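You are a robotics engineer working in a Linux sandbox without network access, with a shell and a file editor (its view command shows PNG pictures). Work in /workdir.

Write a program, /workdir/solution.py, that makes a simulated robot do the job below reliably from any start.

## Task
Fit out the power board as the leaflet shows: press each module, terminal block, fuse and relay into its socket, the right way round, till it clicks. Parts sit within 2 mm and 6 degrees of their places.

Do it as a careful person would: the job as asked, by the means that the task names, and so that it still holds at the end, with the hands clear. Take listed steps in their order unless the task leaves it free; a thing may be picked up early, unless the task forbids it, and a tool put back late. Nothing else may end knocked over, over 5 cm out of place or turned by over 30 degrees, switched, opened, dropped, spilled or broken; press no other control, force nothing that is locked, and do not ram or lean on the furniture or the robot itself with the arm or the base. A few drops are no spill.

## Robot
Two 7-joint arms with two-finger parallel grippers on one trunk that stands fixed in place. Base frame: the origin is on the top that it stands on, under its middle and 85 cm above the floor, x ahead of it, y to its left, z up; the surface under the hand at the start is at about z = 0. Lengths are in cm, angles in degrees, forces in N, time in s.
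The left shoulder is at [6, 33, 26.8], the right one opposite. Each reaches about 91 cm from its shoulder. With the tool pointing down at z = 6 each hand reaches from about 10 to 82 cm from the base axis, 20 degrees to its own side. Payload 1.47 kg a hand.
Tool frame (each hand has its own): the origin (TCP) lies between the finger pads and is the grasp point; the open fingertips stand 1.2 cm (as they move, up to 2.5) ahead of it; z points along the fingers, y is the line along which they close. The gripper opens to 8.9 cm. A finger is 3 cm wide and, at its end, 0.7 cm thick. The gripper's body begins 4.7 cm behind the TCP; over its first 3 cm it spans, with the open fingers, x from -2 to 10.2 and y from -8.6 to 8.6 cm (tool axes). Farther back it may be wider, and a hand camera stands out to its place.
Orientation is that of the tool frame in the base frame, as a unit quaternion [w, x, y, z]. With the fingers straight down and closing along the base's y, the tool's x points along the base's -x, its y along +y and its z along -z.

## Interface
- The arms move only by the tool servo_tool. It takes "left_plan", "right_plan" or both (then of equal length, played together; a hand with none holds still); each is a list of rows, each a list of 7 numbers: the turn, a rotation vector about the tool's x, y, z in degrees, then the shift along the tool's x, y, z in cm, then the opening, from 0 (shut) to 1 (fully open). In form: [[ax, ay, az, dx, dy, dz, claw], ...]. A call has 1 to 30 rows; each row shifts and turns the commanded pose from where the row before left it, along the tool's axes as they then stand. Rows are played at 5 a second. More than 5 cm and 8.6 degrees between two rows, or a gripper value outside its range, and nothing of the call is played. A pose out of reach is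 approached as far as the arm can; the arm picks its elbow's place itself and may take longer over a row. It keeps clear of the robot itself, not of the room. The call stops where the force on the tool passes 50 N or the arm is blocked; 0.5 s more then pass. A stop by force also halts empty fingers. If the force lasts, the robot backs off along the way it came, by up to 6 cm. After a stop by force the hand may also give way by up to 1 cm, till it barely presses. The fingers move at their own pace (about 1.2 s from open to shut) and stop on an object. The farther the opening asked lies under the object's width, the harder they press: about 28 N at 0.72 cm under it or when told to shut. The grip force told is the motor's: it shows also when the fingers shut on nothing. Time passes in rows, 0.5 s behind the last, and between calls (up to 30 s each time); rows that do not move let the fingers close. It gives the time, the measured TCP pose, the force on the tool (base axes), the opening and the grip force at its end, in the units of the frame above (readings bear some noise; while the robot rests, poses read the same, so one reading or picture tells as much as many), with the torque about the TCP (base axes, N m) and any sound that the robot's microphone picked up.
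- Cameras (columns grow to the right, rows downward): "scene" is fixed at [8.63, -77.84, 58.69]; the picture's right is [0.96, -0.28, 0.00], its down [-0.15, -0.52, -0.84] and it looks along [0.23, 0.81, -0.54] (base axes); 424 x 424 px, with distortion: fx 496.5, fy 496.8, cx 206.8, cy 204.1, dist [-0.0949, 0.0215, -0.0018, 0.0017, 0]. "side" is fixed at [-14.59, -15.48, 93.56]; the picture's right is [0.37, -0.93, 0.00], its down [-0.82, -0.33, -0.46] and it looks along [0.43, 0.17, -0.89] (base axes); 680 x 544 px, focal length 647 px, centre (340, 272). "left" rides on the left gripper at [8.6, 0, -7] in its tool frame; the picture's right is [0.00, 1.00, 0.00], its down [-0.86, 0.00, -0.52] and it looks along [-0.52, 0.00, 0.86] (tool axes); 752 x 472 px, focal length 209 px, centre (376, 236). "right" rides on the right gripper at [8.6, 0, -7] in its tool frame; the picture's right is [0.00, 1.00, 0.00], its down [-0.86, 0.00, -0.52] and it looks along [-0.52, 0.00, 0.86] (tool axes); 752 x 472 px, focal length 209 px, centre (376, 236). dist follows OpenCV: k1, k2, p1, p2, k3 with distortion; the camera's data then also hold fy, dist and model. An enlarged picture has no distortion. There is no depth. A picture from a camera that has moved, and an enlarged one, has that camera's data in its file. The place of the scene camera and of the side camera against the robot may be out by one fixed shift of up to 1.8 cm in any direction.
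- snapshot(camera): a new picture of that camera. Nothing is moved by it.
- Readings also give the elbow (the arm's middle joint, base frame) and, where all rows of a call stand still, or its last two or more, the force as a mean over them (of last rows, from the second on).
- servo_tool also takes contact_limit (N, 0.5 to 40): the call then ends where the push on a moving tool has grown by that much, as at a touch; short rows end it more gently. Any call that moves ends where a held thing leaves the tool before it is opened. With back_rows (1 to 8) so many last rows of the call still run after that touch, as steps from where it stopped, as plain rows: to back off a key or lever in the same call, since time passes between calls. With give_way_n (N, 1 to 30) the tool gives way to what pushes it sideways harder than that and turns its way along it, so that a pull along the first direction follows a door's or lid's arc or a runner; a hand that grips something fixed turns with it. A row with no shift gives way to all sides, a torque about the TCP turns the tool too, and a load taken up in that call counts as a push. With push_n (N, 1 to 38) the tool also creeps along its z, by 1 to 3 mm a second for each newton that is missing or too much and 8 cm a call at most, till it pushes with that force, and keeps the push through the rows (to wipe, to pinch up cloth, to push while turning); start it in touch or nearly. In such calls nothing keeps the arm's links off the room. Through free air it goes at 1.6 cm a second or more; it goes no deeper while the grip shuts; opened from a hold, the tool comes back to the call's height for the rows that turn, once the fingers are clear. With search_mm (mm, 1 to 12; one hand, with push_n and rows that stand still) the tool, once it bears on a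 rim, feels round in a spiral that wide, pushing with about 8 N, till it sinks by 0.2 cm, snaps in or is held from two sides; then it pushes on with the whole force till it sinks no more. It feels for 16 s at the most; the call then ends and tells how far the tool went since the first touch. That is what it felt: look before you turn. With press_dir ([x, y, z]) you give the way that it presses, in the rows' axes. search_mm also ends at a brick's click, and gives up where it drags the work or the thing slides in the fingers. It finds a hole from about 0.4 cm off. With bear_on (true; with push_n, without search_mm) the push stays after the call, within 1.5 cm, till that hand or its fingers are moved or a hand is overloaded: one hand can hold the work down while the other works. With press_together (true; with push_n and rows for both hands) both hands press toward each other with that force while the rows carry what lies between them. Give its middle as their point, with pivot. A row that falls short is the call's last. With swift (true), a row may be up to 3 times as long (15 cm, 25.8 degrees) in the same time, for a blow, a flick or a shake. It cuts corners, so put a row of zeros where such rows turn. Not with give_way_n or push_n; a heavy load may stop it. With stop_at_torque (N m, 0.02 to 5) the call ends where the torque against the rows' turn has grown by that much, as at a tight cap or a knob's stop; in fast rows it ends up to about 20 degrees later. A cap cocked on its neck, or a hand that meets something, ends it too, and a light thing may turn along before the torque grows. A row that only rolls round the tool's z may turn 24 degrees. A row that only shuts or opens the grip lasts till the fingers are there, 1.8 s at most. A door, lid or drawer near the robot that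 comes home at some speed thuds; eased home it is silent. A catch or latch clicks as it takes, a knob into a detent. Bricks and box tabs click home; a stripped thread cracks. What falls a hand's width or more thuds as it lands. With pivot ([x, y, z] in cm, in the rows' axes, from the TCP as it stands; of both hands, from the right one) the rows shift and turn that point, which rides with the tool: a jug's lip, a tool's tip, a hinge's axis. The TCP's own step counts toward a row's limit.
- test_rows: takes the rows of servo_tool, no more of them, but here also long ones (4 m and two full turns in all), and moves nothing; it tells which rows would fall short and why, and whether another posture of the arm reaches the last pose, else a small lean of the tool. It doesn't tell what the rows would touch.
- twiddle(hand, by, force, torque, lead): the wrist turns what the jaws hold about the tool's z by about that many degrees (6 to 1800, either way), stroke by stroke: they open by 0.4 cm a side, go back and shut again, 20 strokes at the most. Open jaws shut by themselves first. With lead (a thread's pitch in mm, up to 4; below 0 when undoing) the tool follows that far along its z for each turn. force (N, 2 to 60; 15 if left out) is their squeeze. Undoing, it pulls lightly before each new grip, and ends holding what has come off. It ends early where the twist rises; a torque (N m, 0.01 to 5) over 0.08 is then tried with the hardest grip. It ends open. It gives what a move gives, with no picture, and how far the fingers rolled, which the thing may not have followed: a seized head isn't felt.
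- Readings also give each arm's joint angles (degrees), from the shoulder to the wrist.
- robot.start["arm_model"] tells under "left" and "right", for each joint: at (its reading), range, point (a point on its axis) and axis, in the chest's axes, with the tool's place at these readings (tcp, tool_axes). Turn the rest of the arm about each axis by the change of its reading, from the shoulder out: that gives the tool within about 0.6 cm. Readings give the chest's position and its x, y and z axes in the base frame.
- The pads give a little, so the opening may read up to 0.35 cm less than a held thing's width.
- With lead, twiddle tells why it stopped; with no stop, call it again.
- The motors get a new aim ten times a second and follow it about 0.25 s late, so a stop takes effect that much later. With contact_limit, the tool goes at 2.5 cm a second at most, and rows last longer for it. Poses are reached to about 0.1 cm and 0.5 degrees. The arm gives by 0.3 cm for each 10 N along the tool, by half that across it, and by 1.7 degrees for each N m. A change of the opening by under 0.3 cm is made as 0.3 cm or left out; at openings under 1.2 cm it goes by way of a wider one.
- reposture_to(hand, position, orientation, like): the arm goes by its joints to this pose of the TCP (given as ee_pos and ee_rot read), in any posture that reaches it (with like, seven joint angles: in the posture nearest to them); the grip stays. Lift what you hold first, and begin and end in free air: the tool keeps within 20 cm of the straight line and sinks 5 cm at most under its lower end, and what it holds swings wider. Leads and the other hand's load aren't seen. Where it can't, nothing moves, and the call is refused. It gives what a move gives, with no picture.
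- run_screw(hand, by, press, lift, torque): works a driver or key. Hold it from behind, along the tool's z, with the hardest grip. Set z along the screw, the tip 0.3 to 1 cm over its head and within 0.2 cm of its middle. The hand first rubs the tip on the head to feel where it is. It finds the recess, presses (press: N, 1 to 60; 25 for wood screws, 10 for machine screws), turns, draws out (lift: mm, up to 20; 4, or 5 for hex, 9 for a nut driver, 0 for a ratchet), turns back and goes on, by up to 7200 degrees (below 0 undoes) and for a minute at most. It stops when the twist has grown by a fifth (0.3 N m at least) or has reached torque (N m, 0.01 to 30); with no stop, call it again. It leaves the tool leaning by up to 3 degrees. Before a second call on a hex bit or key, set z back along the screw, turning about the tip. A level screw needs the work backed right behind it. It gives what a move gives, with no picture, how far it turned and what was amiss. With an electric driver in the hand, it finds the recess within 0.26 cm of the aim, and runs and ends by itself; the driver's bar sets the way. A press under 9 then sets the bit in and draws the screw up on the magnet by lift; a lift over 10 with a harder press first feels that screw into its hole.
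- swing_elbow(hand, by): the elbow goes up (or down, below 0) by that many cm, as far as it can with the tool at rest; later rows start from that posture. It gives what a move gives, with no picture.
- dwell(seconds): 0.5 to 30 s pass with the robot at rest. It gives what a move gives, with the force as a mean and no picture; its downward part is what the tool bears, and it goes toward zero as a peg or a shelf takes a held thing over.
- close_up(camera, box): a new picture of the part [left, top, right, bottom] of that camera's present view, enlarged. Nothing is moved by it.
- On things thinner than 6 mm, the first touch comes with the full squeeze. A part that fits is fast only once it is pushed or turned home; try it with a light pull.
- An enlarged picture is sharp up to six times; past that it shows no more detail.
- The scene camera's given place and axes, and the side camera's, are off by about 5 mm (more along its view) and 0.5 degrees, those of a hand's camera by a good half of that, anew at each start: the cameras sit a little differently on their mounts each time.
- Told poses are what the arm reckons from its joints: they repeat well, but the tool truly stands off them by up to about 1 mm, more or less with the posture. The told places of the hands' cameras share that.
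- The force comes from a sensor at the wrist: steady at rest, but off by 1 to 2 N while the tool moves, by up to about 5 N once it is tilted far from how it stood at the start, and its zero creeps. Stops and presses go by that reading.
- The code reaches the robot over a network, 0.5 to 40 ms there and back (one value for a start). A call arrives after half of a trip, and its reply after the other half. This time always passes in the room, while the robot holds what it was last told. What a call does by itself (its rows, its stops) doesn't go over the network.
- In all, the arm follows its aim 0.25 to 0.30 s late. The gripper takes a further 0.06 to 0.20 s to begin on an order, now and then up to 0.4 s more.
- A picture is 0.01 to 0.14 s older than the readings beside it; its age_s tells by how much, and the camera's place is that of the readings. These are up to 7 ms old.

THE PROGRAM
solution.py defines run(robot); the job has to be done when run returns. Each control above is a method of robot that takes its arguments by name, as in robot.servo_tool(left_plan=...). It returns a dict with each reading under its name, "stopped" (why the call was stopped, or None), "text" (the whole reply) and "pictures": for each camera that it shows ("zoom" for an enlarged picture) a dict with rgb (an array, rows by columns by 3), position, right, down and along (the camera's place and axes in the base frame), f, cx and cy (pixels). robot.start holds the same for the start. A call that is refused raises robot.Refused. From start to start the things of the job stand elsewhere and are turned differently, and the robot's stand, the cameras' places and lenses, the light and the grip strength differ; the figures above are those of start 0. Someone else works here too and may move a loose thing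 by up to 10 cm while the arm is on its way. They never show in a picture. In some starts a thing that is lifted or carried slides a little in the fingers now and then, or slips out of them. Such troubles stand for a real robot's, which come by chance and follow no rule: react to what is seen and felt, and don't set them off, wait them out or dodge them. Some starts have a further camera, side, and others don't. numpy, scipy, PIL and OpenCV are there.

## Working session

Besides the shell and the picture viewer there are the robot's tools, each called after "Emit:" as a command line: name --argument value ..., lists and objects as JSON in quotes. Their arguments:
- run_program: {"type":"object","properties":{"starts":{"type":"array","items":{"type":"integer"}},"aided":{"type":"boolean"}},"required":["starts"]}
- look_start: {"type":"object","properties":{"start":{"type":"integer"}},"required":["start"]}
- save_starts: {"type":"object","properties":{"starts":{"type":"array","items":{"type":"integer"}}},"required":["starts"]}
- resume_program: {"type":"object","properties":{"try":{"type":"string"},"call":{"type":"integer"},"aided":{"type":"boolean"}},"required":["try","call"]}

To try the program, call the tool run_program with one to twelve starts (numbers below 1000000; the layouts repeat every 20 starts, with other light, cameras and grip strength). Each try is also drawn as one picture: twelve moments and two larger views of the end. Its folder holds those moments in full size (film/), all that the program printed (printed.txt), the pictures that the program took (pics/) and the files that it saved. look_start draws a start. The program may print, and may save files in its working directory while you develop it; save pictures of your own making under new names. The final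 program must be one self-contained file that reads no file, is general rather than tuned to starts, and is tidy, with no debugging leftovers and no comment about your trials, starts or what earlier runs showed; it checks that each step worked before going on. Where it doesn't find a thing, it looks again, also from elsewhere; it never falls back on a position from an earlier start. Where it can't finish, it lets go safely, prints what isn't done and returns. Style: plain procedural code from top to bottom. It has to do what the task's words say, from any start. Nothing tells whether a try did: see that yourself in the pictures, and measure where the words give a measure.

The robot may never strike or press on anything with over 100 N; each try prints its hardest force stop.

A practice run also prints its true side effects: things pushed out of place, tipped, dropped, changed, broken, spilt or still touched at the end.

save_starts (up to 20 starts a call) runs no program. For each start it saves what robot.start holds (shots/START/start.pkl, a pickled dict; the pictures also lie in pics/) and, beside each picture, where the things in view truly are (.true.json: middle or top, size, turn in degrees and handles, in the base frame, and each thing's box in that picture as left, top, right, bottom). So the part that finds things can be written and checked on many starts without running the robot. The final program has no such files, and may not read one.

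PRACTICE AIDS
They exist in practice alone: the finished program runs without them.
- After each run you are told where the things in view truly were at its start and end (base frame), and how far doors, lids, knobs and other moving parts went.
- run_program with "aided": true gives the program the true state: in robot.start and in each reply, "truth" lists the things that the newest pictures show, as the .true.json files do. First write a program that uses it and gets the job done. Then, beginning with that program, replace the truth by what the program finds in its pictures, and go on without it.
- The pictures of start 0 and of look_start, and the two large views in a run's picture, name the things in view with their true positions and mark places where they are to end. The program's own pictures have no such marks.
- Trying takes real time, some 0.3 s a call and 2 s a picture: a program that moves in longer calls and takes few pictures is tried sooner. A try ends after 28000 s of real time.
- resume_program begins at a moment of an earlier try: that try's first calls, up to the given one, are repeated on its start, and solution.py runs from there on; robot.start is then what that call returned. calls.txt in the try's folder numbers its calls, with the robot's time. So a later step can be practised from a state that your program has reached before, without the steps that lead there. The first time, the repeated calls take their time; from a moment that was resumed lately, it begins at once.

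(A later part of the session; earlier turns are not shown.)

```bash
cd /workdir && cat src/f_move.py src/g_board.py
```

```text
# ---------------------------------------------------------------- moving

NOMINAL_MOUNT = shift(8.6, 0, -7.03) @ turn(y=-31.165) @ turn(z=90)
TRAVEL_GAP = 1.5


class Setback(Exception):
    """A step did not work out; the part is looked for and tried again."""


def set_up(robot):
    """The record of all that is known about the robot and the bench."""
    cell = Record(robot=robot, now=robot.start, arms=[], board=None, parts=[], loose=[], random=np.random.default_rng(0),
                  bench=solids_of([block(150, 150, (-9, 15), None), block((36, 150), 150, (-9, 22), None)]))
    for name, side in (("right", -1), ("left", 1)):
        model = robot.start["arm_model"][name]
        arm = Record(name=name, side=side, shoulder=np.add(model["point"][1], robot.start["chest position"]),
                     signs=np.array([round(model["axis"][0][2]), 1] * 4)[:7], opening=WIDEST, asked=WIDEST, load=None,
                     mount=NOMINAL_MOUNT, zero=np.zeros(7), white=np.ones(3))
        arm.eye_bias = told_tool(robot.start["pictures"][name])[:3, 3] - tool(cell, arm)[:3, 3]
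        cell.arms.append(arm)
    cell.arms[0].other, cell.arms[1].other = cell.arms[::-1]
    cell.stand = stand_solids(cell.arms)
    return cell


def reading(cell, arm, name):
    return np.array(cell.now[f"{arm.name}_{name}"], float)


def tool(cell, arm):
    w, x, y, z = reading(cell, arm, "ee_rot")
    told = pose(Rotation.from_quat([x, y, z, w]).as_matrix(), reading(cell, arm, "ee_pos"))
    return true_tool(arm, told, reading(cell, arm, "joint angles"), arm.zero)


def told_tool(picture):
    """The tool's pose that goes with the place told for a hand camera."""
    axes = Rotation.from_matrix(np.array([picture["right"], picture["down"], picture["along"]]).T).as_matrix()
    return pose(axes, picture["position"]) @ inverse(NOMINAL_MOUNT)


def glide(cell, arm, goal, step=4.0, **options):
    """Takes the tool straight to goal. Returns why it stopped short, or None."""
    start = tool(cell, arm)
    distance, angle = apart(start, goal)
    count = int(max(1, np.ceil(distance / step), np.ceil(angle / 8)))
    twist, axes, rows = turn_vector(start[:3, :3].T @ goal[:3, :3]) / count, start[:3, :3], []
    for _ in range(count):
        rows.append([float(v) for v in (*twist, *axes.T @ (goal[:3, 3] - start[:3, 3]) / count, arm.asked / WIDEST)])
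        axes = axes @ turn(*twist)[:3, :3]
    for first in range(0, count, 30):
        cell.now = cell.robot.servo_tool(**{arm.name + "_plan": rows[first:first + 30]}, **options)
        if cell.now["stopped"]:
            return cell.now["stopped"]
    return None


def set_fingers(cell, arm, opening):
    """Opens or shuts the fingers and returns the width at which they came to rest."""
    arm.asked = float(np.clip(opening, 0, WIDEST))
    cell.now = cell.robot.servo_tool(**{arm.name + "_plan": [[0, 0, 0, 0, 0, 0, arm.asked / WIDEST]]})
    arm.opening = max(float(reading(cell, arm, "opening")), 0.0)
    return arm.opening


def settle(cell, seconds=0.5):
    cell.now = cell.robot.dwell(seconds=seconds)


def surroundings(cell, arm, with_other=True):
    """The solids that a travelling arm has to stay clear of."""
    solids = [cell.bench, cell.stand, solids_of([block(150, 150, (-9, LOOSE_PARTS_HEIGHT), None)])]
    if with_other:
        solids.append(arm_solids(arm.other, reading(cell, arm.other, "joint angles"), arm.other.opening))
        solids.append(solids_of([block(r, r, r, None, r) for r in load_balls(arm.other)[:, 3]],
                                tool(cell, arm.other) @ shift(*load_balls(arm.other)[0, :3])))
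    return np.concatenate(solids)


def load_balls(arm):
    """A ball around what the hand holds, in the tool's frame."""
    if arm.load is None:
        return np.zeros((1, 4))
    return np.array([[*carry(arm.load.in_hand, arm.load.kind.middle), arm.load.kind.radius]])


def travel_balls(arm):
    return np.concatenate([hand_shape(round(arm.opening, 1)).coarse, load_balls(arm)])


def awkwardness(arm, postures):
    """Counts against an elbow that is low or folded, a wrist turned over and joints near their ends."""
    elbow_height = link_frames(arm, postures)[1][2][:, 2] - arm.shoulder[2]
    spare = np.minimum(postures - JOINT_LOW, JOINT_HIGH - postures)
    return (0.25 * np.maximum(0, 24 - elbow_height) + 0.15 * np.maximum(0, 22 - spare).sum(1)
            + 0.04 * np.maximum(0, abs(postures[:, [0, 2, 4]]) - 85).sum(1)
            + np.maximum(0, postures[:, 3] - 138) * np.where(postures[:, 5] < 20, 0.5, 0.2))


def effort(arm, postures, near):
    change = abs(postures - near) * [1, 1, 1, 1, 1, 1, 0.5]
    return awkwardness(arm, postures) + 0.012 * change.sum(1) + 0.015 * change.max(1, initial=0)


def free_postures(arm, T, solids, near):
    """The postures for T that keep the arm clear, the best first, and what each costs when coming from near."""
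    postures = postures_for(arm, T)
    if len(postures):
        clearance = arm_gaps(arm, postures, solids)
        postures, clearance = postures[clearance > TRAVEL_GAP], clearance[clearance > TRAVEL_GAP]
    if not len(postures):
        return np.zeros((0, 7)), np.zeros(0)
    cost = effort(arm, postures, near) + 0.6 * (4 - clearance)
    return postures[cost.argsort()], np.sort(cost)


def way_gap(arm, start, end, solids):
    """The least clearance while the joints go straight from start to end; none if the tool strays or sinks on the way."""
    postures = np.linspace(start, end, int(abs(end - start).sum() / 12) + 3)
    axes, origins = link_frames(arm, postures)
    path = origins[6]
    if np.linalg.norm(path - np.linspace(path[0], path[-1], len(path)), axis=1).max() > 15 or path[:, 2].min() < path[[0, -1], 2].min() - 3.5:
        return -1.0
    balls = travel_balls(arm)
    centres = path[:, None] + balls[:, :3] @ axes[6].transpose(0, 2, 1)
    swept = np.concatenate([centres, np.broadcast_to(balls[:, 3:], centres.shape[:2] + (1,))], -1)
    return min(gaps(swept, solids).min(), arm_gaps(arm, postures, solids).min())


def find_route(cell, arm, start, end, solids):
    """Postures that lead from start to end through free air, or None."""
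    needed = min(TRAVEL_GAP, way_gap(arm, start, start, solids), way_gap(arm, end, end, solids)) - 0.3
    if way_gap(arm, start, end, solids) > needed:
        return [end]
    branches = [[start]], [[end]]
    for attempt in range(250):
        via = start + cell.random.uniform(0, 1) * (end - start) + cell.random.normal(0, 1, 7) * min(6 + attempt / 3, 35)
        via = np.clip(via, JOINT_LOW + 8, JOINT_HIGH - 8)
        if way_gap(arm, via, via, solids) < 2.5:
            continue
        links = []
        for grown in branches:
            nearest = sorted(grown, key=lambda branch: abs(branch[-1] - via).sum())[:2]
            links.append(next((branch for branch in grown[:1] + nearest if way_gap(arm, branch[-1], via, solids) > needed), None))
        if all(links):
            return links[0][1:] + [via] + links[1][::-1]
        for grown, link in zip(branches, links):
            if link:
                grown.append(link + [via])
    return None


def follow(cell, arm, route):
    for posture in route:
        T = tool_at(arm, posture - arm.zero)
        x, y, z, w = Rotation.from_matrix(T[:3, :3]).as_quat()
        try:
            cell.now = cell.robot.reposture_to(hand=arm.name, position=T[:3, 3].tolist(),
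                                               orientation=[float(w), float(x), float(y), float(z)], like=posture.tolist())
        except cell.robot.Refused as refusal:
            cell.refusal = refusal
            return False
        if cell.now["stopped"]:
            raise Setback(f"the {arm.name} arm was stopped on its way: {cell.now['stopped']}")
    return True


def visit(cell, arm, poses, near=None, worst=40.0):
    """Travels to the handiest of the poses, in a posture no more awkward than worst. Returns whether it got there."""
    solids, options = surroundings(cell, arm), []
    for T in poses:
        if gaps(moved(T, travel_balls(arm)), solids).min() > 0.6:
            postures, costs = free_postures(arm, T, solids, reading(cell, arm, "joint angles") if near is None else near)
            options += [(cost, q) for cost, q, awkward in zip(costs, postures, awkwardness(arm, postures)) if awkward < worst]
    tried = []
    for _, posture in sorted(options, key=lambda option: option[0]):
        if len(tried) < 5 and all(abs(posture - earlier).max() > 25 for earlier in tried):
            tried.append(posture)
            route = find_route(cell, arm, reading(cell, arm, "joint angles"), posture, solids)
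            if route and follow(cell, arm, route):
                return True
    return False


def resting_place(arm):
    return shift(*arm.shoulder + [25, 22 * arm.side, 6])


def parked(cell, arm):
    return apart(tool(cell, arm), resting_place(arm))[0] < 3


def park(cell, arm):
    """Takes a hand out of the way, up and to its own side."""
    if not parked(cell, arm) and not visit(cell, arm, [resting_place(arm) @ turn(z=yaw) @ DOWN for yaw in range(0, 360, 45)]):
        raise Setback(f"the {arm.name} arm finds no way to its resting place")


# ---------------------------------------------------------------- looking

def look(cell, arm, target, half):
    """A picture by the hand's camera that shows at least half cm to each side of target."""
    wide = cell.robot.start["pictures"][arm.name]
    size = np.array(wide["rgb"].shape[1::-1], float)
    pixel, depth = project(Record(eye=tool(cell, arm) @ arm.mount, f=wide["f"], centre=size / 2), np.asarray(target, float))
    reach = size / 2 / np.clip(size[1] / 2 * depth / (wide["f"] * half), 1.0, 6.0)
    pixel = np.clip(pixel, reach, size - reach)
    picture = cell.robot.close_up(camera=arm.name, box=[*map(float, pixel - reach), *map(float, pixel + reach)])["pictures"]["zoom"]
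    joints = reading(cell, arm, "joint angles")
    T = true_tool(arm, shift(*-arm.eye_bias) @ told_tool(picture), joints, arm.zero)
    return Record(image=cv2.GaussianBlur(picture["rgb"].astype(np.float32), (0, 0), 0.8) / arm.white.astype(np.float32),
                  tool=T, joints=joints, eye=T @ arm.mount, f=picture["f"], centre=np.array([picture["cx"], picture["cy"]]) - 0.5,
                  blockers=[(hand_shape(round(arm.opening, 1)).model, T)])


def viewing_poses(arm, target, bearing, slant, distance):
    """Tool poses from which the camera sees target past the fingers, looking toward bearing at a slant from the vertical."""
    sight = (turn(z=bearing) @ turn(y=-slant))[:3, :3] @ [0, 0, -1]
    poses = []
    for yaw in range(0, 360, 30):
        upright = turn(z=yaw) @ DOWN
        x, _, z = upright[:3, :3].T @ sight
        axes = (upright @ turn(y=arctan(x, z) - np.clip(arctan(x, z), -26, 6)))[:3, :3]
        poses.append(pose(axes, target - distance * sight - axes @ arm.mount[:3, 3]))
    return poses


# ---------------------------------------------------------------- finding the board, and how each camera sits on its hand

def chroma(image):
    """Colour without brightness."""
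    level = image.mean(-1, keepdims=True)
    return (image - level) / (level + 6)


def top_view(view, height, corner, size, scale):
    """The picture laid onto a level plane (rows along x, columns along y), and where it shows that plane."""
    xs, ys = np.meshgrid(*(corner[k] + np.arange(int(size[k] * scale)) / scale for k in (0, 1)), indexing="ij")
    points = np.stack([xs, ys, np.full(xs.shape, height)], -1)
    coarse = points[::4, ::4]
    unseen = hidden(view, coarse.reshape(-1, 3)).reshape(coarse.shape[:2]).astype(np.uint8)
    unseen = cv2.resize(cv2.dilate(unseen, np.ones((3, 3))), xs.shape[::-1], interpolation=cv2.INTER_NEAREST)
    return sample(view.image, project(view, points)[0]), unseen == 0


def board_in(view):
    """The board's pose in a picture from above and how well the picture confirms it."""
    corner, scale, reach = np.array([-5.0, -60.0]), 3, 42
    image, seen = top_view(view, -TABLE, corner, (75, 120), scale)
    green = np.where(seen, np.clip(chroma(image) @ [-0.5, 1, -0.5], 0, 0.2) - 0.1, 0).astype(np.float32)
    grid = np.stack([*np.meshgrid(*[np.arange(-reach, reach + 1) / scale] * 2, indexing="ij"), np.full((2 * reach + 1,) * 2, 5.0)], -1)
    box = first_hit(BOARD, grid.reshape(-1, 3), np.broadcast_to([0, 0, -1.0], (grid.size // 3, 3)))[0].reshape(grid.shape[:2])
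    rim = (box < 0) & (cv2.dilate((box >= 0).astype(np.uint8), np.ones((11, 11))) > 0)
    pattern = ((box == 0).astype(np.float32) - rim - 0.5 * (box > 0)).astype(np.float32)
    yaws = np.arange(0, 360, 5.0)
    match = np.array([cv2.filter2D(green, -1, cv2.warpAffine(pattern, cv2.getRotationMatrix2D((reach, reach), yaw, 1), pattern.shape),
                                   borderType=cv2.BORDER_CONSTANT) for yaw in yaws])
    fits = []
    for _ in range(3):
        k, row, column = np.unravel_index(match.argmax(), match.shape)
        match[:, max(row - 30, 0):row + 30, max(column - 30, 0):column + 30] = -np.inf
        guess = shift(*corner + np.array([row, column]) / scale, -TABLE) @ turn(z=yaws[k])
        fits += [fit_pose(BOARD, guess @ turn(z=yaw), [view], (1, 1, 0.6, 0.3, 0.3, 4), (0.8, 0.5, 0.3, 0.2, 0.1)) for yaw in (0, 180)]
    return max(fits, key=lambda fit: fit[1])


def set_white(arm, view):
    """Takes the camera's colour cast from the bright part of a picture of the bench."""
    colours = view.image[::4, ::4].reshape(-1, 3)
    level = colours.mean(1)
    bright = (level > np.percentile(level, 45)) & (colours.max(1) < 245)
    cast = np.median(colours[bright] / level[bright, None], axis=0)
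    arm.white = arm.white * cast
    view.image /= cast


def find_board(cell):
    arm = cell.arms[0]
    for hand in cell.arms:
        T = tool(cell, hand)
        if T[2, 3] < hand.shoulder[2] + 3:
            glide(cell, hand, shift(z=hand.shoulder[2] + 3 - T[2, 3]) @ T)
    park(cell, arm.other)
    for x, y in ((28, -6), (28, 8), (26, -20), (34, 0), (20, -8)):
        if visit(cell, arm, [shift(x, y, 28) @ DOWN]):
            settle(cell)
            view = look(cell, arm, (x, y, 0), 24)
            set_white(arm, view)
            board, support = board_in(view)
            if support > 0.42:
                cell.board, cell.bench = board, bench_solids(board)
                return
    raise Setback("the power board is not to be seen")


def board_sightings(cell, arm):
    """Views of the board from several sides and in unlike postures, each with the board's pose as it shows there."""
    park(cell, arm.other)
    middle, sightings = cell.board[:3, 3], []
    for yaw, sideways, forward, swing in ((0, 0, 0, 0), (0, 0, 32, 0), (0, 28, -18, -40), (90, 0, 30, 40), (90, 0, -25, 0),
                                          (180, 0, -28, 40), (180, 25, 10, -60)):
        axes = turn(z=arm.side * yaw) @ DOWN @ turn(x=arm.side * sideways) @ turn(y=forward)
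        poses = [shift(*middle) @ axes @ shift(*-arm.mount[:3, 3] - [-4, 0, distance]) for distance in (22, 25)]
        if visit(cell, arm, poses, reading(cell, arm, "joint angles") + swing * np.array([1, 0, -1, 0, 0, 0, 0]), worst=8):
            settle(cell)
            if not sightings:
                set_white(arm, look(cell, arm, middle, 20))
            view = look(cell, arm, middle, 8)
            board, support = fit_pose(BOARD, cell.board, [view], (1, 1, 1, 2, 2, 2), (0.8, 0.6, 0.5, 0.4, 0.3, 0.2, 0.12, 0.06, 0.03))
            if support > 0.42:
                sightings.append((view, board))
    if len(sightings) < 3:
        raise Setback(f"the {arm.name} camera does not get a clear look at the board")
    return sightings


def calibrate(cell):
    """Learns where the board is, how each camera sits on its hand and how far each joint is off its reading."""
    sightings = [board_sightings(cell, arm) for arm in cell.arms]
    level = shift(*cell.board[:3, 3]) @ turn(z=arctan(cell.board[1, 0], cell.board[0, 0]))
    corners = np.array(list(itertools.product((-5, 5), (-7, 7), (0,))))

    def unpack(x):
        board = shift(*x[:3]) @ level @ turn(z=x[3])
        return board, [(NOMINAL_MOUNT @ shift(*y[:3]) @ turn(*y[3:6]), y[6:]) for y in x[4:].reshape(2, 13)]

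    def misses(x):
        board, settings = unpack(x)
        found = [x / ([2, 2, 2, 4] + ([0.4] * 6 + [0.15] * 7) * 2)]
        for arm, (mount, zero), seen in zip(cell.arms, settings, sightings):
            for view, shown in seen:
                lens = Record(eye=true_tool(arm, view.tool, view.joints, zero) @ mount, f=view.f, centre=view.centre)
                pixels, depth = project(lens, carry(board, corners))
                found.append(((pixels - project(view, carry(shown, corners))[0]) * depth[:, None] / view.f / 0.025).ravel())
        return np.concatenate(found)

    cell.board, settings = unpack(least_squares(misses, np.zeros(30), loss="soft_l1", f_scale=2.0).x)
    cell.bench = bench_solids(cell.board)
    for arm, (mount, zero) in zip(cell.arms, settings):
        arm.mount, arm.zero = mount, zero
```

```bash
cd /workdir && cat src/h_search.py src/i_find.py
```

```text
# ---------------------------------------------------------------- working out a part's pose from pictures

MAP_SCALE, MAP_HALF, BINS = 24, 4.5, 12
MAP_SIZE = int(2 * MAP_HALF * MAP_SCALE)
SQUARE_TURNS = Rotation.create_group("O").as_matrix()
SIGHTS = np.array([[np.cos(2.39996 * k) * np.sqrt(1 - z * z), np.sin(2.39996 * k) * np.sqrt(1 - z * z), z]
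                   for k, z in enumerate(np.linspace(-0.997, 0.997, 300))])


def describe(name, blocks, paint, handles, cut, proud=0.0):
    """All that is known beforehand about one kind of part.

    handles are the boxes by which it can be gripped. When it passes from hand to hand, the second hand gets what is above
    the height cut. proud is how far from home the fingers that hold it may have to stop.
    """
    model = build_model(blocks)
    low, high = model.low.min(0), model.high.max(0)
    corners = np.array([[(b.low, b.high)[side][axis] for axis, side in enumerate(sides)]
                        for b in blocks for sides in itertools.product((0, 1), repeat=3)])
    middle = (low + high) / 2
    return Record(name=name, blocks=blocks, model=model, paint=paint, middle=middle, corners=corners[ConvexHull(corners).vertices],
                  radius=np.linalg.norm(corners - middle, axis=1).max(), body=(model.low[0] + model.high[0]) / 2, templates=None,
                  solids=solids_of(blocks), handles=handles, cut=cut, proud=proud, low=low, high=high, either_way="fuse" in name)


def paint_evidence(image):
    """For each pixel and paint, from -1 to 1, how much the pixel's colour speaks for that paint rather than for the bench."""
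    tint, level = chroma(image), image.mean(-1)
    strength = np.linalg.norm(tint, axis=-1)
    shade = np.log((level + 6) / (np.percentile(level, 70) + 6))
    plain = np.clip(1.6 - strength / 0.2, -1, 0)
    layers = []
    for name, colour in PAINTS.items():
        wanted = chroma(np.array(colour, float))
        if name in ("black", "hole"):
            layers.append(np.clip(-0.5 - 0.8 * shade, -0.5, 0.5) + plain)
        elif name == "white":
            layers.append(np.clip(0.6 + shade, -1, 0.4) + plain)
        elif np.linalg.norm(wanted) < 0.1:
            layers.append(plain)
        else:
            along = tint @ unit(wanted)
            astray = np.sqrt(np.maximum(strength ** 2 - along ** 2, 0))
            layers.append(np.clip((along - 1.3 * astray) / np.linalg.norm(wanted) * 5 - (2.5 if name == "yellow" else 1.6), -1, 1))
    return np.array(layers, np.float32)


def edge_evidence(image):
    """For each pixel and direction, from 0 to 1, how clearly an edge runs that way."""
    logged = np.log(image + 8)
    dx, dy = (cv2.Sobel(logged, cv2.CV_32F, k, 1 - k, scale=1 / 8) for k in (1, 0))
    angles = np.arange(BINS, dtype=np.float32) * np.pi / BINS
    slopes = np.array([abs(dy * np.cos(a) - dx * np.sin(a)).max(-1) for a in angles])
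    steepest = slopes.max(0) + 1e-6
    return steepest ** 2 / (steepest ** 2 + max(0.03, 3 * np.median(steepest)) ** 2) * (slopes / steepest) ** 10


def evidence_about(view, target):
    """A view turned to face target, with its evidence for edges and paints in three degrees of sharpness."""
    origin = view.eye[:3, 3]
    distance, ahead = np.linalg.norm(target - origin), unit(target - origin)
    right = unit(np.cross(view.eye[:3, 1], ahead))
    lens = Record(eye=pose(np.array([right, np.cross(ahead, right), ahead]).T, origin), f=MAP_SCALE * distance,
                  centre=np.full(2, MAP_SIZE / 2), view=view)
    steps = np.arange(2 * MAP_SIZE) / 2 - 0.25
    points = origin + distance * rays(lens, np.stack(np.meshgrid(steps, steps), -1))
    lens.image = cv2.resize(sample(view.image, project(view, points)[0]), (MAP_SIZE, MAP_SIZE), interpolation=cv2.INTER_AREA)
    edges, paints = edge_evidence(lens.image), paint_evidence(lens.image)
    lens.maps = []
    for slack in (5, 2, 0.8):
        disc = cv2.getStructuringElement(cv2.MORPH_ELLIPSE, (2 * int(slack) + 1,) * 2)
        spread = np.array([cv2.GaussianBlur(cv2.dilate(layer, disc), (0, 0), 0.7 * slack) for layer in edges])
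        blurred = np.array([cv2.GaussianBlur(layer, (0, 0), 0.6 * slack) for layer in paints])
        maps = np.concatenate([spread - 0.25 - 0.5 * spread.mean(0), blurred])
        maps[:, [0, -1]] = maps[:, :, [0, -1]] = -0.3
        lens.maps.append(maps.astype(np.float32))
    return lens


def template(kind, eye, count=None):
    """Points on a part as seen from eye: place, way along the edge (none inside a face), paint and weight."""
    point, along, _, inner, _ = silhouette(kind.model, eye)
    ahead = unit(kind.middle - eye)
    length = 0.12 * np.linalg.norm(np.cross(along, ahead), axis=1) * np.where(inner == PAINT_INDEX["gold"], 0.3, 1)
    right = unit(np.cross(ahead, [0.3, 0.5, 0.8]))
    steps = np.linspace(-kind.radius, kind.radius, 26 if count else 60)
    sight = kind.middle - eye + (steps[:, None, None] * right + steps[:, None] * np.cross(ahead, right)).reshape(-1, 3)
    box, reach = first_hit(kind.model, eye, sight)
    met = box >= 0
    area = np.full(met.sum(), (steps[1] - steps[0]) ** 2 * 1.4)
    rows = [np.c_[point, along, inner, length], np.c_[eye + sight[met] * reach[met, None], 0 * sight[met], kind.model.paint[box[met]], area]]
    if count:
        for k, some in enumerate(rows):
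            total = some[:, 7].cumsum()
            rows[k] = some[np.searchsorted(total, (np.arange(count) + 0.5) / count * total[-1])]
            rows[k][:, 7] = total[-1] / count
    return np.concatenate(rows).astype(np.float32)


def match(lens, sharpness, rows, turns, origins):
    """What each template row adds to the score, for many poses at once."""
    axes = (turns.transpose(0, 2, 1) @ lens.eye[:3, :3]).astype(np.float32)
    q = rows[..., :3] @ axes + ((origins - lens.eye[:3, 3]) @ lens.eye[:3, :3]).astype(np.float32)[:, None]
    way = rows[..., 3:6] @ axes
    column, row = (np.clip(np.float32(lens.f) * q[..., k] / q[..., 2] + (MAP_SIZE / 2 + 0.5), 0, MAP_SIZE - 1).astype(np.int32) for k in (0, 1))
    direction = (np.arctan2(way[..., 1], way[..., 0]) * (BINS / np.pi) + (BINS + 0.5)).astype(np.int32) % BINS
    layer = np.where(rows[..., 3:6].any(-1), direction, BINS + rows[..., 6].astype(np.int32))
    return lens.maps[sharpness].ravel()[(layer * MAP_SIZE + row) * MAP_SIZE + column] * rows[..., 7]


def rough_scores(kind, lenses, sharpness, turns, middles):
    if kind.templates is None:
        kind.templates = np.array([template(kind, kind.middle + 22 * sight, 40) for sight in SIGHTS])
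    scores = np.zeros(len(turns))
    for first in range(0, len(turns), 1000):
        some = slice(first, first + 1000)
        for lens in lenses:
            sight = np.einsum("nj,njk->nk", lens.eye[:3, 3] - middles[some], turns[some])
            rows = kind.templates[(sight @ SIGHTS.T).argmax(1)]
            scores[some] += match(lens, sharpness, rows, turns[some], middles[some] - turns[some] @ kind.middle).sum(1)
    return scores


def shown_rows(kind, lens, T):
    rows = template(kind, carry(inverse(T), lens.eye[:3, 3]))
    return rows[~hidden(lens.view, carry(T, rows[:, :3]))]


def exact_score(kind, lens, T):
    """How well a view bears out a pose: in all, by the edges alone, and the length of those edges."""
    rows = shown_rows(kind, lens, T)
    gains, edges = match(lens, 2, rows[None], T[None, :3, :3], T[None, :3, 3])[0], rows[:, 3:6].any(1)
    return gains.sum(), gains[edges].sum(), rows[edges, 7].sum()


def ground(cell, points):
    """The height of whatever a loose part would lie on at these points."""
    above = carry(inverse(cell.board), points * [1, 1, 0] + [0, 0, 20])
    return 20 - first_hit(GROUND, above, np.broadcast_to([0, 0, -1.0], above.shape))[1]


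def climb(cell, kind, lenses, turns, middles):
    """Improves many guesses side by side, dropping the poorer ones as the evidence gets sharper."""
    for sharpness, keep, angle, step in ((0, 400, 10, 0.2), (0, 250, 8, 0.15), (0, 150, 6, 0.12), (1, 100, 5, 0.09), (1, 60, 4, 0.07),
                                         (1, 40, 3, 0.05), (1, 40, 2, 0.03)):
        best = np.argsort(-rough_scores(kind, lenses, sharpness, turns, middles))[:keep]
        shake = cell.random.normal(size=(len(best), 16, 6)) * (np.arange(16) > 0)[:, None] * cell.random.uniform(0.3, 1.3, (len(best), 16, 1))
        turns = Rotation.from_rotvec(shake[..., :3].reshape(-1, 3) * angle, degrees=True).as_matrix() @ turns[best].repeat(16, 0)
        middles = middles[best].repeat(16, 0) + shake[..., 3:].reshape(-1, 3) * step
        scores = rough_scores(kind, lenses, sharpness, turns, middles).reshape(-1, 16)
        best = (scores.argmax(1) + 16 * np.arange(len(scores)))[np.argsort(-scores.max(1))]
        turns, middles = turns[best], middles[best]
    return [pose(rot, middle - rot @ kind.middle) for rot, middle in zip(turns, middles)]


def alike(kind, A, B):
    distance, angle = apart(A @ shift(*kind.middle), B @ shift(*kind.middle))
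    return distance < 0.4 and (angle < 20 or kind.either_way and apart(A @ turn(z=180), B)[1] < 20)


def aligned(kind, view, T):
    """The view shifted by the little that its arm's reading is off, so that it shows the part at T."""
    seen, _ = fit_pose(kind.model, T, [view], (0.03, 0.03, 0.03, 0, 0, 0), (0.12, 0.08, 0.05, 0.03))
    return Record(**{**vars(view), "eye": shift(*T[:3, 3] - seen[:3, 3]) @ view.eye})


def pose_in(cell, kind, views, target, radius):
    """The likeliest pose of a part that lies within radius of target, how well it fits, and its lead over other poses."""
    lenses = [evidence_about(view, target) for view in views]
    count = int(8000 + 8000 * radius ** 2)
    lying = np.concatenate([[np.eye(3)] * 12, SQUARE_TURNS])[cell.random.integers(36, size=count)]
    lying[::4] = Rotation.random(len(lying[::4]), random_state=cell.random).as_matrix()
    turns = about_z(cell.random.uniform(0, 360, count)) @ lying
    middles = target + cell.random.uniform(-radius, radius, (count, 3))
    middles[:, 2] = ground(cell, middles) - (turns[:, 2] @ (kind.corners - kind.middle).T).min(1)
    return best_of(cell, kind, views, lenses, distinct(kind, climb(cell, kind, lenses, turns, middles), 3))


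def best_of(cell, kind, views, lenses, guesses):
    """Weighs the guesses, and the first one's look-alikes, against each other."""
    twins = [guesses[0] @ shift(*kind.body) @ pose(rot) @ shift(*-kind.body) for rot in SQUARE_TURNS]
    rivals = np.array(twins + guesses)
    rivals = distinct(kind, climb(cell, kind, lenses, rivals[:, :3, :3], rivals[:, :3, :3] @ kind.middle + rivals[:, :3, 3]), 5)
    depth = 0.2 if len(views) > 1 else 0.03
    fits = []
    for T in rivals:
        if len(views) > 1 and not fits:
            views = [aligned(kind, view, T) for view in views]
            lenses = [evidence_about(view, carry(T, kind.middle)) for view in views]
        T = fit_pose(kind.model, T, views, (0.2, 0.2, depth, 6, 6, 6))[0]
        fits.append((*np.sum([exact_score(kind, lens, T) for lens in lenses], axis=0), T))
    score, by_edges, length, best = max(fits, key=lambda fit: fit[0])
    second = max([other for other, _, _, T in fits if not alike(kind, T, best)], default=0)
    return Record(kind=kind, pose=best, score=score, lead=score - second, merit=min(by_edges, score) / max(length, 4 * len(views)))


def track(cell, kind, views, T, spread, axes=np.eye(3)):
    """Finds a part again close to T. spread tells how far it may have shifted along the axes and turned about them."""
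    frame, spread, x = pose(axes, carry(T, kind.middle)), np.array(spread, float), np.zeros(6)
    lenses = [evidence_about(view, frame[:3, 3]) for view in views]
    for sharpness, narrowing in ((0, 1.3), (1, 0.6), (1, 0.3), (2, 0.15)):
        tries = x + cell.random.normal(size=(400, 6)) * spread * narrowing * (np.arange(400) > 0)[:, None]
        turns = Rotation.from_rotvec(tries[:, 3:] @ axes.T, degrees=True).as_matrix() @ T[:3, :3]
        origins = frame[:3, 3] + tries[:, :3] @ axes.T - turns @ kind.middle
        scores = sum(match(lens, sharpness, shown_rows(kind, lens, nudged(T, x, frame))[None], turns, origins).sum(1) for lens in lenses)
        x = tries[(scores - 0.06 * ((tries / (spread + 1e-9)) ** 2).sum(1)).argmax()]
    x, support = fit_edges([(kind.model, view, lambda x: nudged(T, x, frame)) for view in views], x, spread / 4,
                           (0.06, 0.04, 0.03, 0.015), np.zeros(6))
    return nudged(T, x, frame), support


def distinct(kind, poses, count):
    kept = []
    for T in poses:
        if len(kept) < count and not any(alike(kind, T, other) for other in kept):
            kept.append(T)
    return kept


GROUND = build_model([block(150, 150, (-9, TABLE), "bench", edges=False), block(9.1, 25, (-9, MAT_TOP), "bench", edges=False),
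                      block(about(-4.8, 0.3), about(17.8, 6.3), (-9, FOAM_TOP - 0.65), "bench", edges=False),
                      block(5.9, 9.2, (-9, 0), "bench")], 3)
COVER = build_model([block(9.0, 24.9, (-9, MAT_TOP - 0.15), "bench"), block(about(-4.8, 0.75), about(17.8, 6.25), (-9, FOAM_TOP - 0.05), "bench")], 9)
CONTROLLER = describe("controller module", controller_blocks(), "blue",
                      [(1, block(1.9, 0.905, (0, 0.41), None)), (0, block((-2.07, 2.15), 0.9, (0.25, 0.45), None))], -0.2, 0.3)
DRIVER = describe("driver module", driver_blocks(), "purple",
                  [(0, block(0.455, 0.45, (0.5, 1.4), None)), (1, block(0.455, 0.45, (0.5, 1.4), None)),
                   (0, block(1.185, 0.785, (0.25, 0.41), None)), (1, block(1.0, 0.785, (0.2, 0.41), None))], 0.82)
TERMINALS = {poles: describe(f"{size} terminal block", terminal_blocks(poles), "green", [(axis, terminal_blocks(poles)[0]) for axis in (0, 1)], 0.6)
             for poles, size in ((4, "large"), (2, "small"))}
FUSES = {colour: describe(f"{colour} blade fuse", fuse_blocks(colour), colour, [(axis, block(0.22, 0.93, (0, 1.235), None)) for axis in (0, 1)], 0.7)
         for colour in FUSE_SEATS}
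RELAY = describe("plug-in relay", relay_blocks(), "black", [(axis, relay_blocks()[0]) for axis in (0, 1)], 1.3)
KINDS = [CONTROLLER, DRIVER, *TERMINALS.values(), *FUSES.values(), RELAY]


def parts_list():
    """What goes where, in the leaflet's order."""
    places = [(CONTROLLER, CONTROLLER_SEAT), (DRIVER, DRIVER_SEAT)] + [(TERMINALS[poles], TERMINAL_SEATS[poles]) for poles in TERMINALS]
    places += [(FUSES[colour], seat) for colour, seat in FUSE_SEATS.items()] + [(RELAY, seat) for seat in RELAY_SEATS]
    return [Record(kind=kind, seat=shift(*seat), fitted=False) for kind, seat in places]


# ---------------------------------------------------------------- finding the parts

LOOK_ALIKES = {"black": ("hole",), "yellow": ("gold",)}


def patches(cell, view, paint):
    """Places where a picture from above shows a patch of this paint that is no part of the board or the bench."""
    image = cv2.resize(view.image, None, fx=1 / 3, fy=1 / 3, interpolation=cv2.INTER_AREA)
    origin = view.eye[:3, 3]
    sight = rays(view, 3 * np.stack(np.meshgrid(*map(np.arange, image.shape[1::-1])), -1) + 1)
    scale = view.f / 3 / origin[2]
    known = np.full(image.shape[:2], -1)
    for model, T in [(BOARD, cell.board)] + [(part.kind.model, cell.board @ part.seat) for part in cell.parts if part.fitted]:
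        box = first_hit(model, carry(inverse(T), origin), sight.reshape(-1, 3) @ T[:3, :3])[0].reshape(known.shape)
        known = np.where(box >= 0, model.paint[box], known)
    own = np.isin(known, [PAINT_INDEX[name] for name in (paint, *LOOK_ALIKES.get(paint, ()))])
    level = np.log(image.mean(-1) + 6)
    ring = [np.array([[1, 0, 3.2 * scale * np.cos(a)], [0, 1, 3.2 * scale * np.sin(a)]]) for a in np.arange(12) * np.pi / 6]
    around = np.sort([cv2.warpAffine(cv2.blur(level, (5, 5)), way, level.shape[::-1], borderMode=cv2.BORDER_REPLICATE) for way in ring], axis=0)
    if paint == "black":
        evidence = np.clip(around[4] - level - 0.2, 0, 2) ** 2 * (np.linalg.norm(chroma(image), axis=-1) < 0.3)
    else:
        evidence = np.clip(paint_evidence(image)[PAINT_INDEX[paint]] + 0.3, 0, 1)
    if paint == "green":
        evidence[(cv2.dilate((known >= 0).astype(np.uint8), np.ones((7, 7))) > 0) & (level < around[6] + 0.25)] = 0
    evidence[cv2.dilate(own.astype(np.uint8), np.ones((5, 5))) > 0] = 0
    smooth = cv2.GaussianBlur(evidence.astype(np.float32), (0, 0), (1.0 if paint == "black" else 0.6) * scale)
    rows, columns = np.nonzero((smooth == cv2.dilate(smooth, np.ones((int(2.5 * scale) | 1,) * 2))) & (smooth > 0.07))
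    found = []
    for row, column in sorted(zip(rows, columns), key=lambda place: -smooth[place]):
        way = sight[row, column] / sight[row, column, 2]
        place = origin + way * (1.5 - origin[2])
        place = origin + way * (ground(cell, place[None])[0] + (2.0 if paint == "black" else 0.7) - origin[2])
        line = np.c_[origin + way * (np.arange(3.5, 20)[:, None] - origin[2]), np.zeros(17)]
        if place[0] > -4 and gaps(line, np.concatenate([cell.bench, cell.stand])).min() > 0 and not hidden(view, place[None] + [0, 0, 0.5])[0]:
            found.append(place)
    return found[:5]


def middle_of(thing):
    return carry(thing.pose, thing.kind.middle)


def on_board(cell, place):
    x, y, _ = carry(inverse(cell.board), place)
    return abs(x) < 6.2 and abs(y) < 9.5


def bench_view(cell, arm, target, half):
    view = look(cell, arm, target, half)
    view.blockers.append((COVER, cell.board))
    return view


def wanted(cell, kind):
    return sum(part.kind is kind and not part.fitted for part in cell.parts)


def rank(cell, thing):
    """The board is full of things that look like parts, so what seems to lie on it comes last."""
    return thing.score * (0.4 if on_board(cell, middle_of(thing)) else 1)


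def scan(cell, y, yaw, kind_on_board=None):
    """Looks down on the strip of the bench about y and notes the loose parts there."""
    arm = cell.arms[y > 0]
    park(cell, arm.other)
    upright = turn(z=arm.side * yaw) @ DOWN @ turn(y=8)
    if not visit(cell, arm, [shift(x, y, 35) @ upright @ shift(*-arm.mount[:3, 3]) for x in (13 + yaw / 20, 16, 19, 23)], worst=8):
        return
    settle(cell)
    found = [thing for thing in cell.loose if abs(middle_of(thing)[1] - y) > 12]
    for x in (10, cell.board[0, 3] + 2):
        view = bench_view(cell, arm, (x, y, 0), 11.5 if yaw % 180 == 0 else 15)
        for kind in KINDS:
            for place in patches(cell, view, kind.paint) if wanted(cell, kind) else ():
                if kind is kind_on_board or not on_board(cell, place):
                    found.append(pose_in(cell, kind, [view], place, 1.6 if kind is RELAY else 0.9))
    cell.loose = []
    for thing in sorted(found, key=lambda thing: -rank(cell, thing)):
        room = [np.linalg.norm((middle_of(thing) - middle_of(other))[:2]) - 0.7 * max(thing.kind.radius, other.kind.radius) for other in cell.loose]
        if thing.score > 2 and thing.merit > 0.05 and min(room, default=1) > 0:
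            cell.loose.append(thing)


def next_viewpoint(cell, target, sights, slant):
    """Takes a camera to where it sees target from a new side. Returns its arm, or None."""
    options = []
    for arm, bearing in itertools.product(cell.arms, range(0, 360, 30)):
        sight = (turn(z=bearing) @ turn(y=-slant))[:3, :3] @ [0, 0, -1]
        line = np.c_[target - sight * np.arange(4.0, 20)[:, None], np.zeros(16)]
        novelty = min([np.degrees(np.arccos(min(sight @ other, 1))) for other in sights], default=60)
        if novelty > 25 and gaps(line, np.concatenate([cell.bench, cell.stand])).min() > 1:
            poses = viewing_poses(arm, target, bearing, slant, 20)
            costs = [effort(arm, postures_for(arm, T), reading(cell, arm, "joint angles")).min(initial=99) for T in poses]
            options.append((min(costs) - 0.08 * min(novelty, 55) + 2 * (not parked(cell, arm.other)), arm, poses))
    for _, arm, poses in sorted(options, key=lambda option: option[0])[:8]:
        park(cell, arm.other)
        if visit(cell, arm, poses, worst=8):
            settle(cell)
            return arm
    return None


def inspect(cell, thing):
    """Looks at a loose part from several sides till it is plain what it is and how it lies. Returns that, or None."""
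    cell.loose = [other for other in cell.loose if other is not thing]
    target, views, best = middle_of(thing), [], None
    for slant in (35, 35, 50, 55, 50):
        arm = next_viewpoint(cell, target, [unit(target - view.eye[:3, 3]) for view in views], slant)
        if arm is None:
            continue
        views.append(bench_view(cell, arm, target, thing.kind.radius + 1.8))
        if len(views) > 1:
            best = max((pose_in(cell, kind, views, target, 0.9) for kind in KINDS if kind.paint == thing.kind.paint and wanted(cell, kind)),
                       key=lambda found: found.score)
            if best.merit < 0.1 or best.lead > 2:
                break
    if best is None or best.merit < 0.2:
        return None
    corners = carry(best.pose, best.kind.corners)
    afloat = (corners[:, 2] - ground(cell, corners)).min()
    best.pose, best.score = shift(z=-afloat * (abs(afloat) < 0.2)) @ best.pose, best.score / len(views)
    cell.loose.append(best)
    return best


def find(cell, kind, y):
    """Finds a loose part of this kind, looking first about y. Returns it with its pose."""
    middle = cell.board[1, 3]
    strips = sorted(middle + np.array([-30, -11, 11, 30]), key=lambda strip: abs(strip - y))
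    plan = [(y, 0, None)] + [(strip, 0, None) for strip in strips if abs(strip - y) > 4] + [(middle, 0, kind)]
    plan += [(middle + offset, 90, kind) for offset in (0, -20, 20, -38, 38)]
    tried = []
    for strip in [None] + plan:
        if strip:
            scan(cell, *strip)
        for thing in sorted([thing for thing in cell.loose if thing.kind.paint == kind.paint],
                            key=lambda thing: (thing.kind is not kind, -rank(cell, thing)))[:3]:
            doubtful = thing.kind is not kind or thing.score < 4
            if not (doubtful and strip in [None] + plan[:4]) and all(np.linalg.norm(middle_of(thing) - place) > 1.5 for place in tried):
                tried += [middle_of(thing)] if strip else []
                found = inspect(cell, thing)
                if found and found.kind is kind:
                    return found
    return None
```

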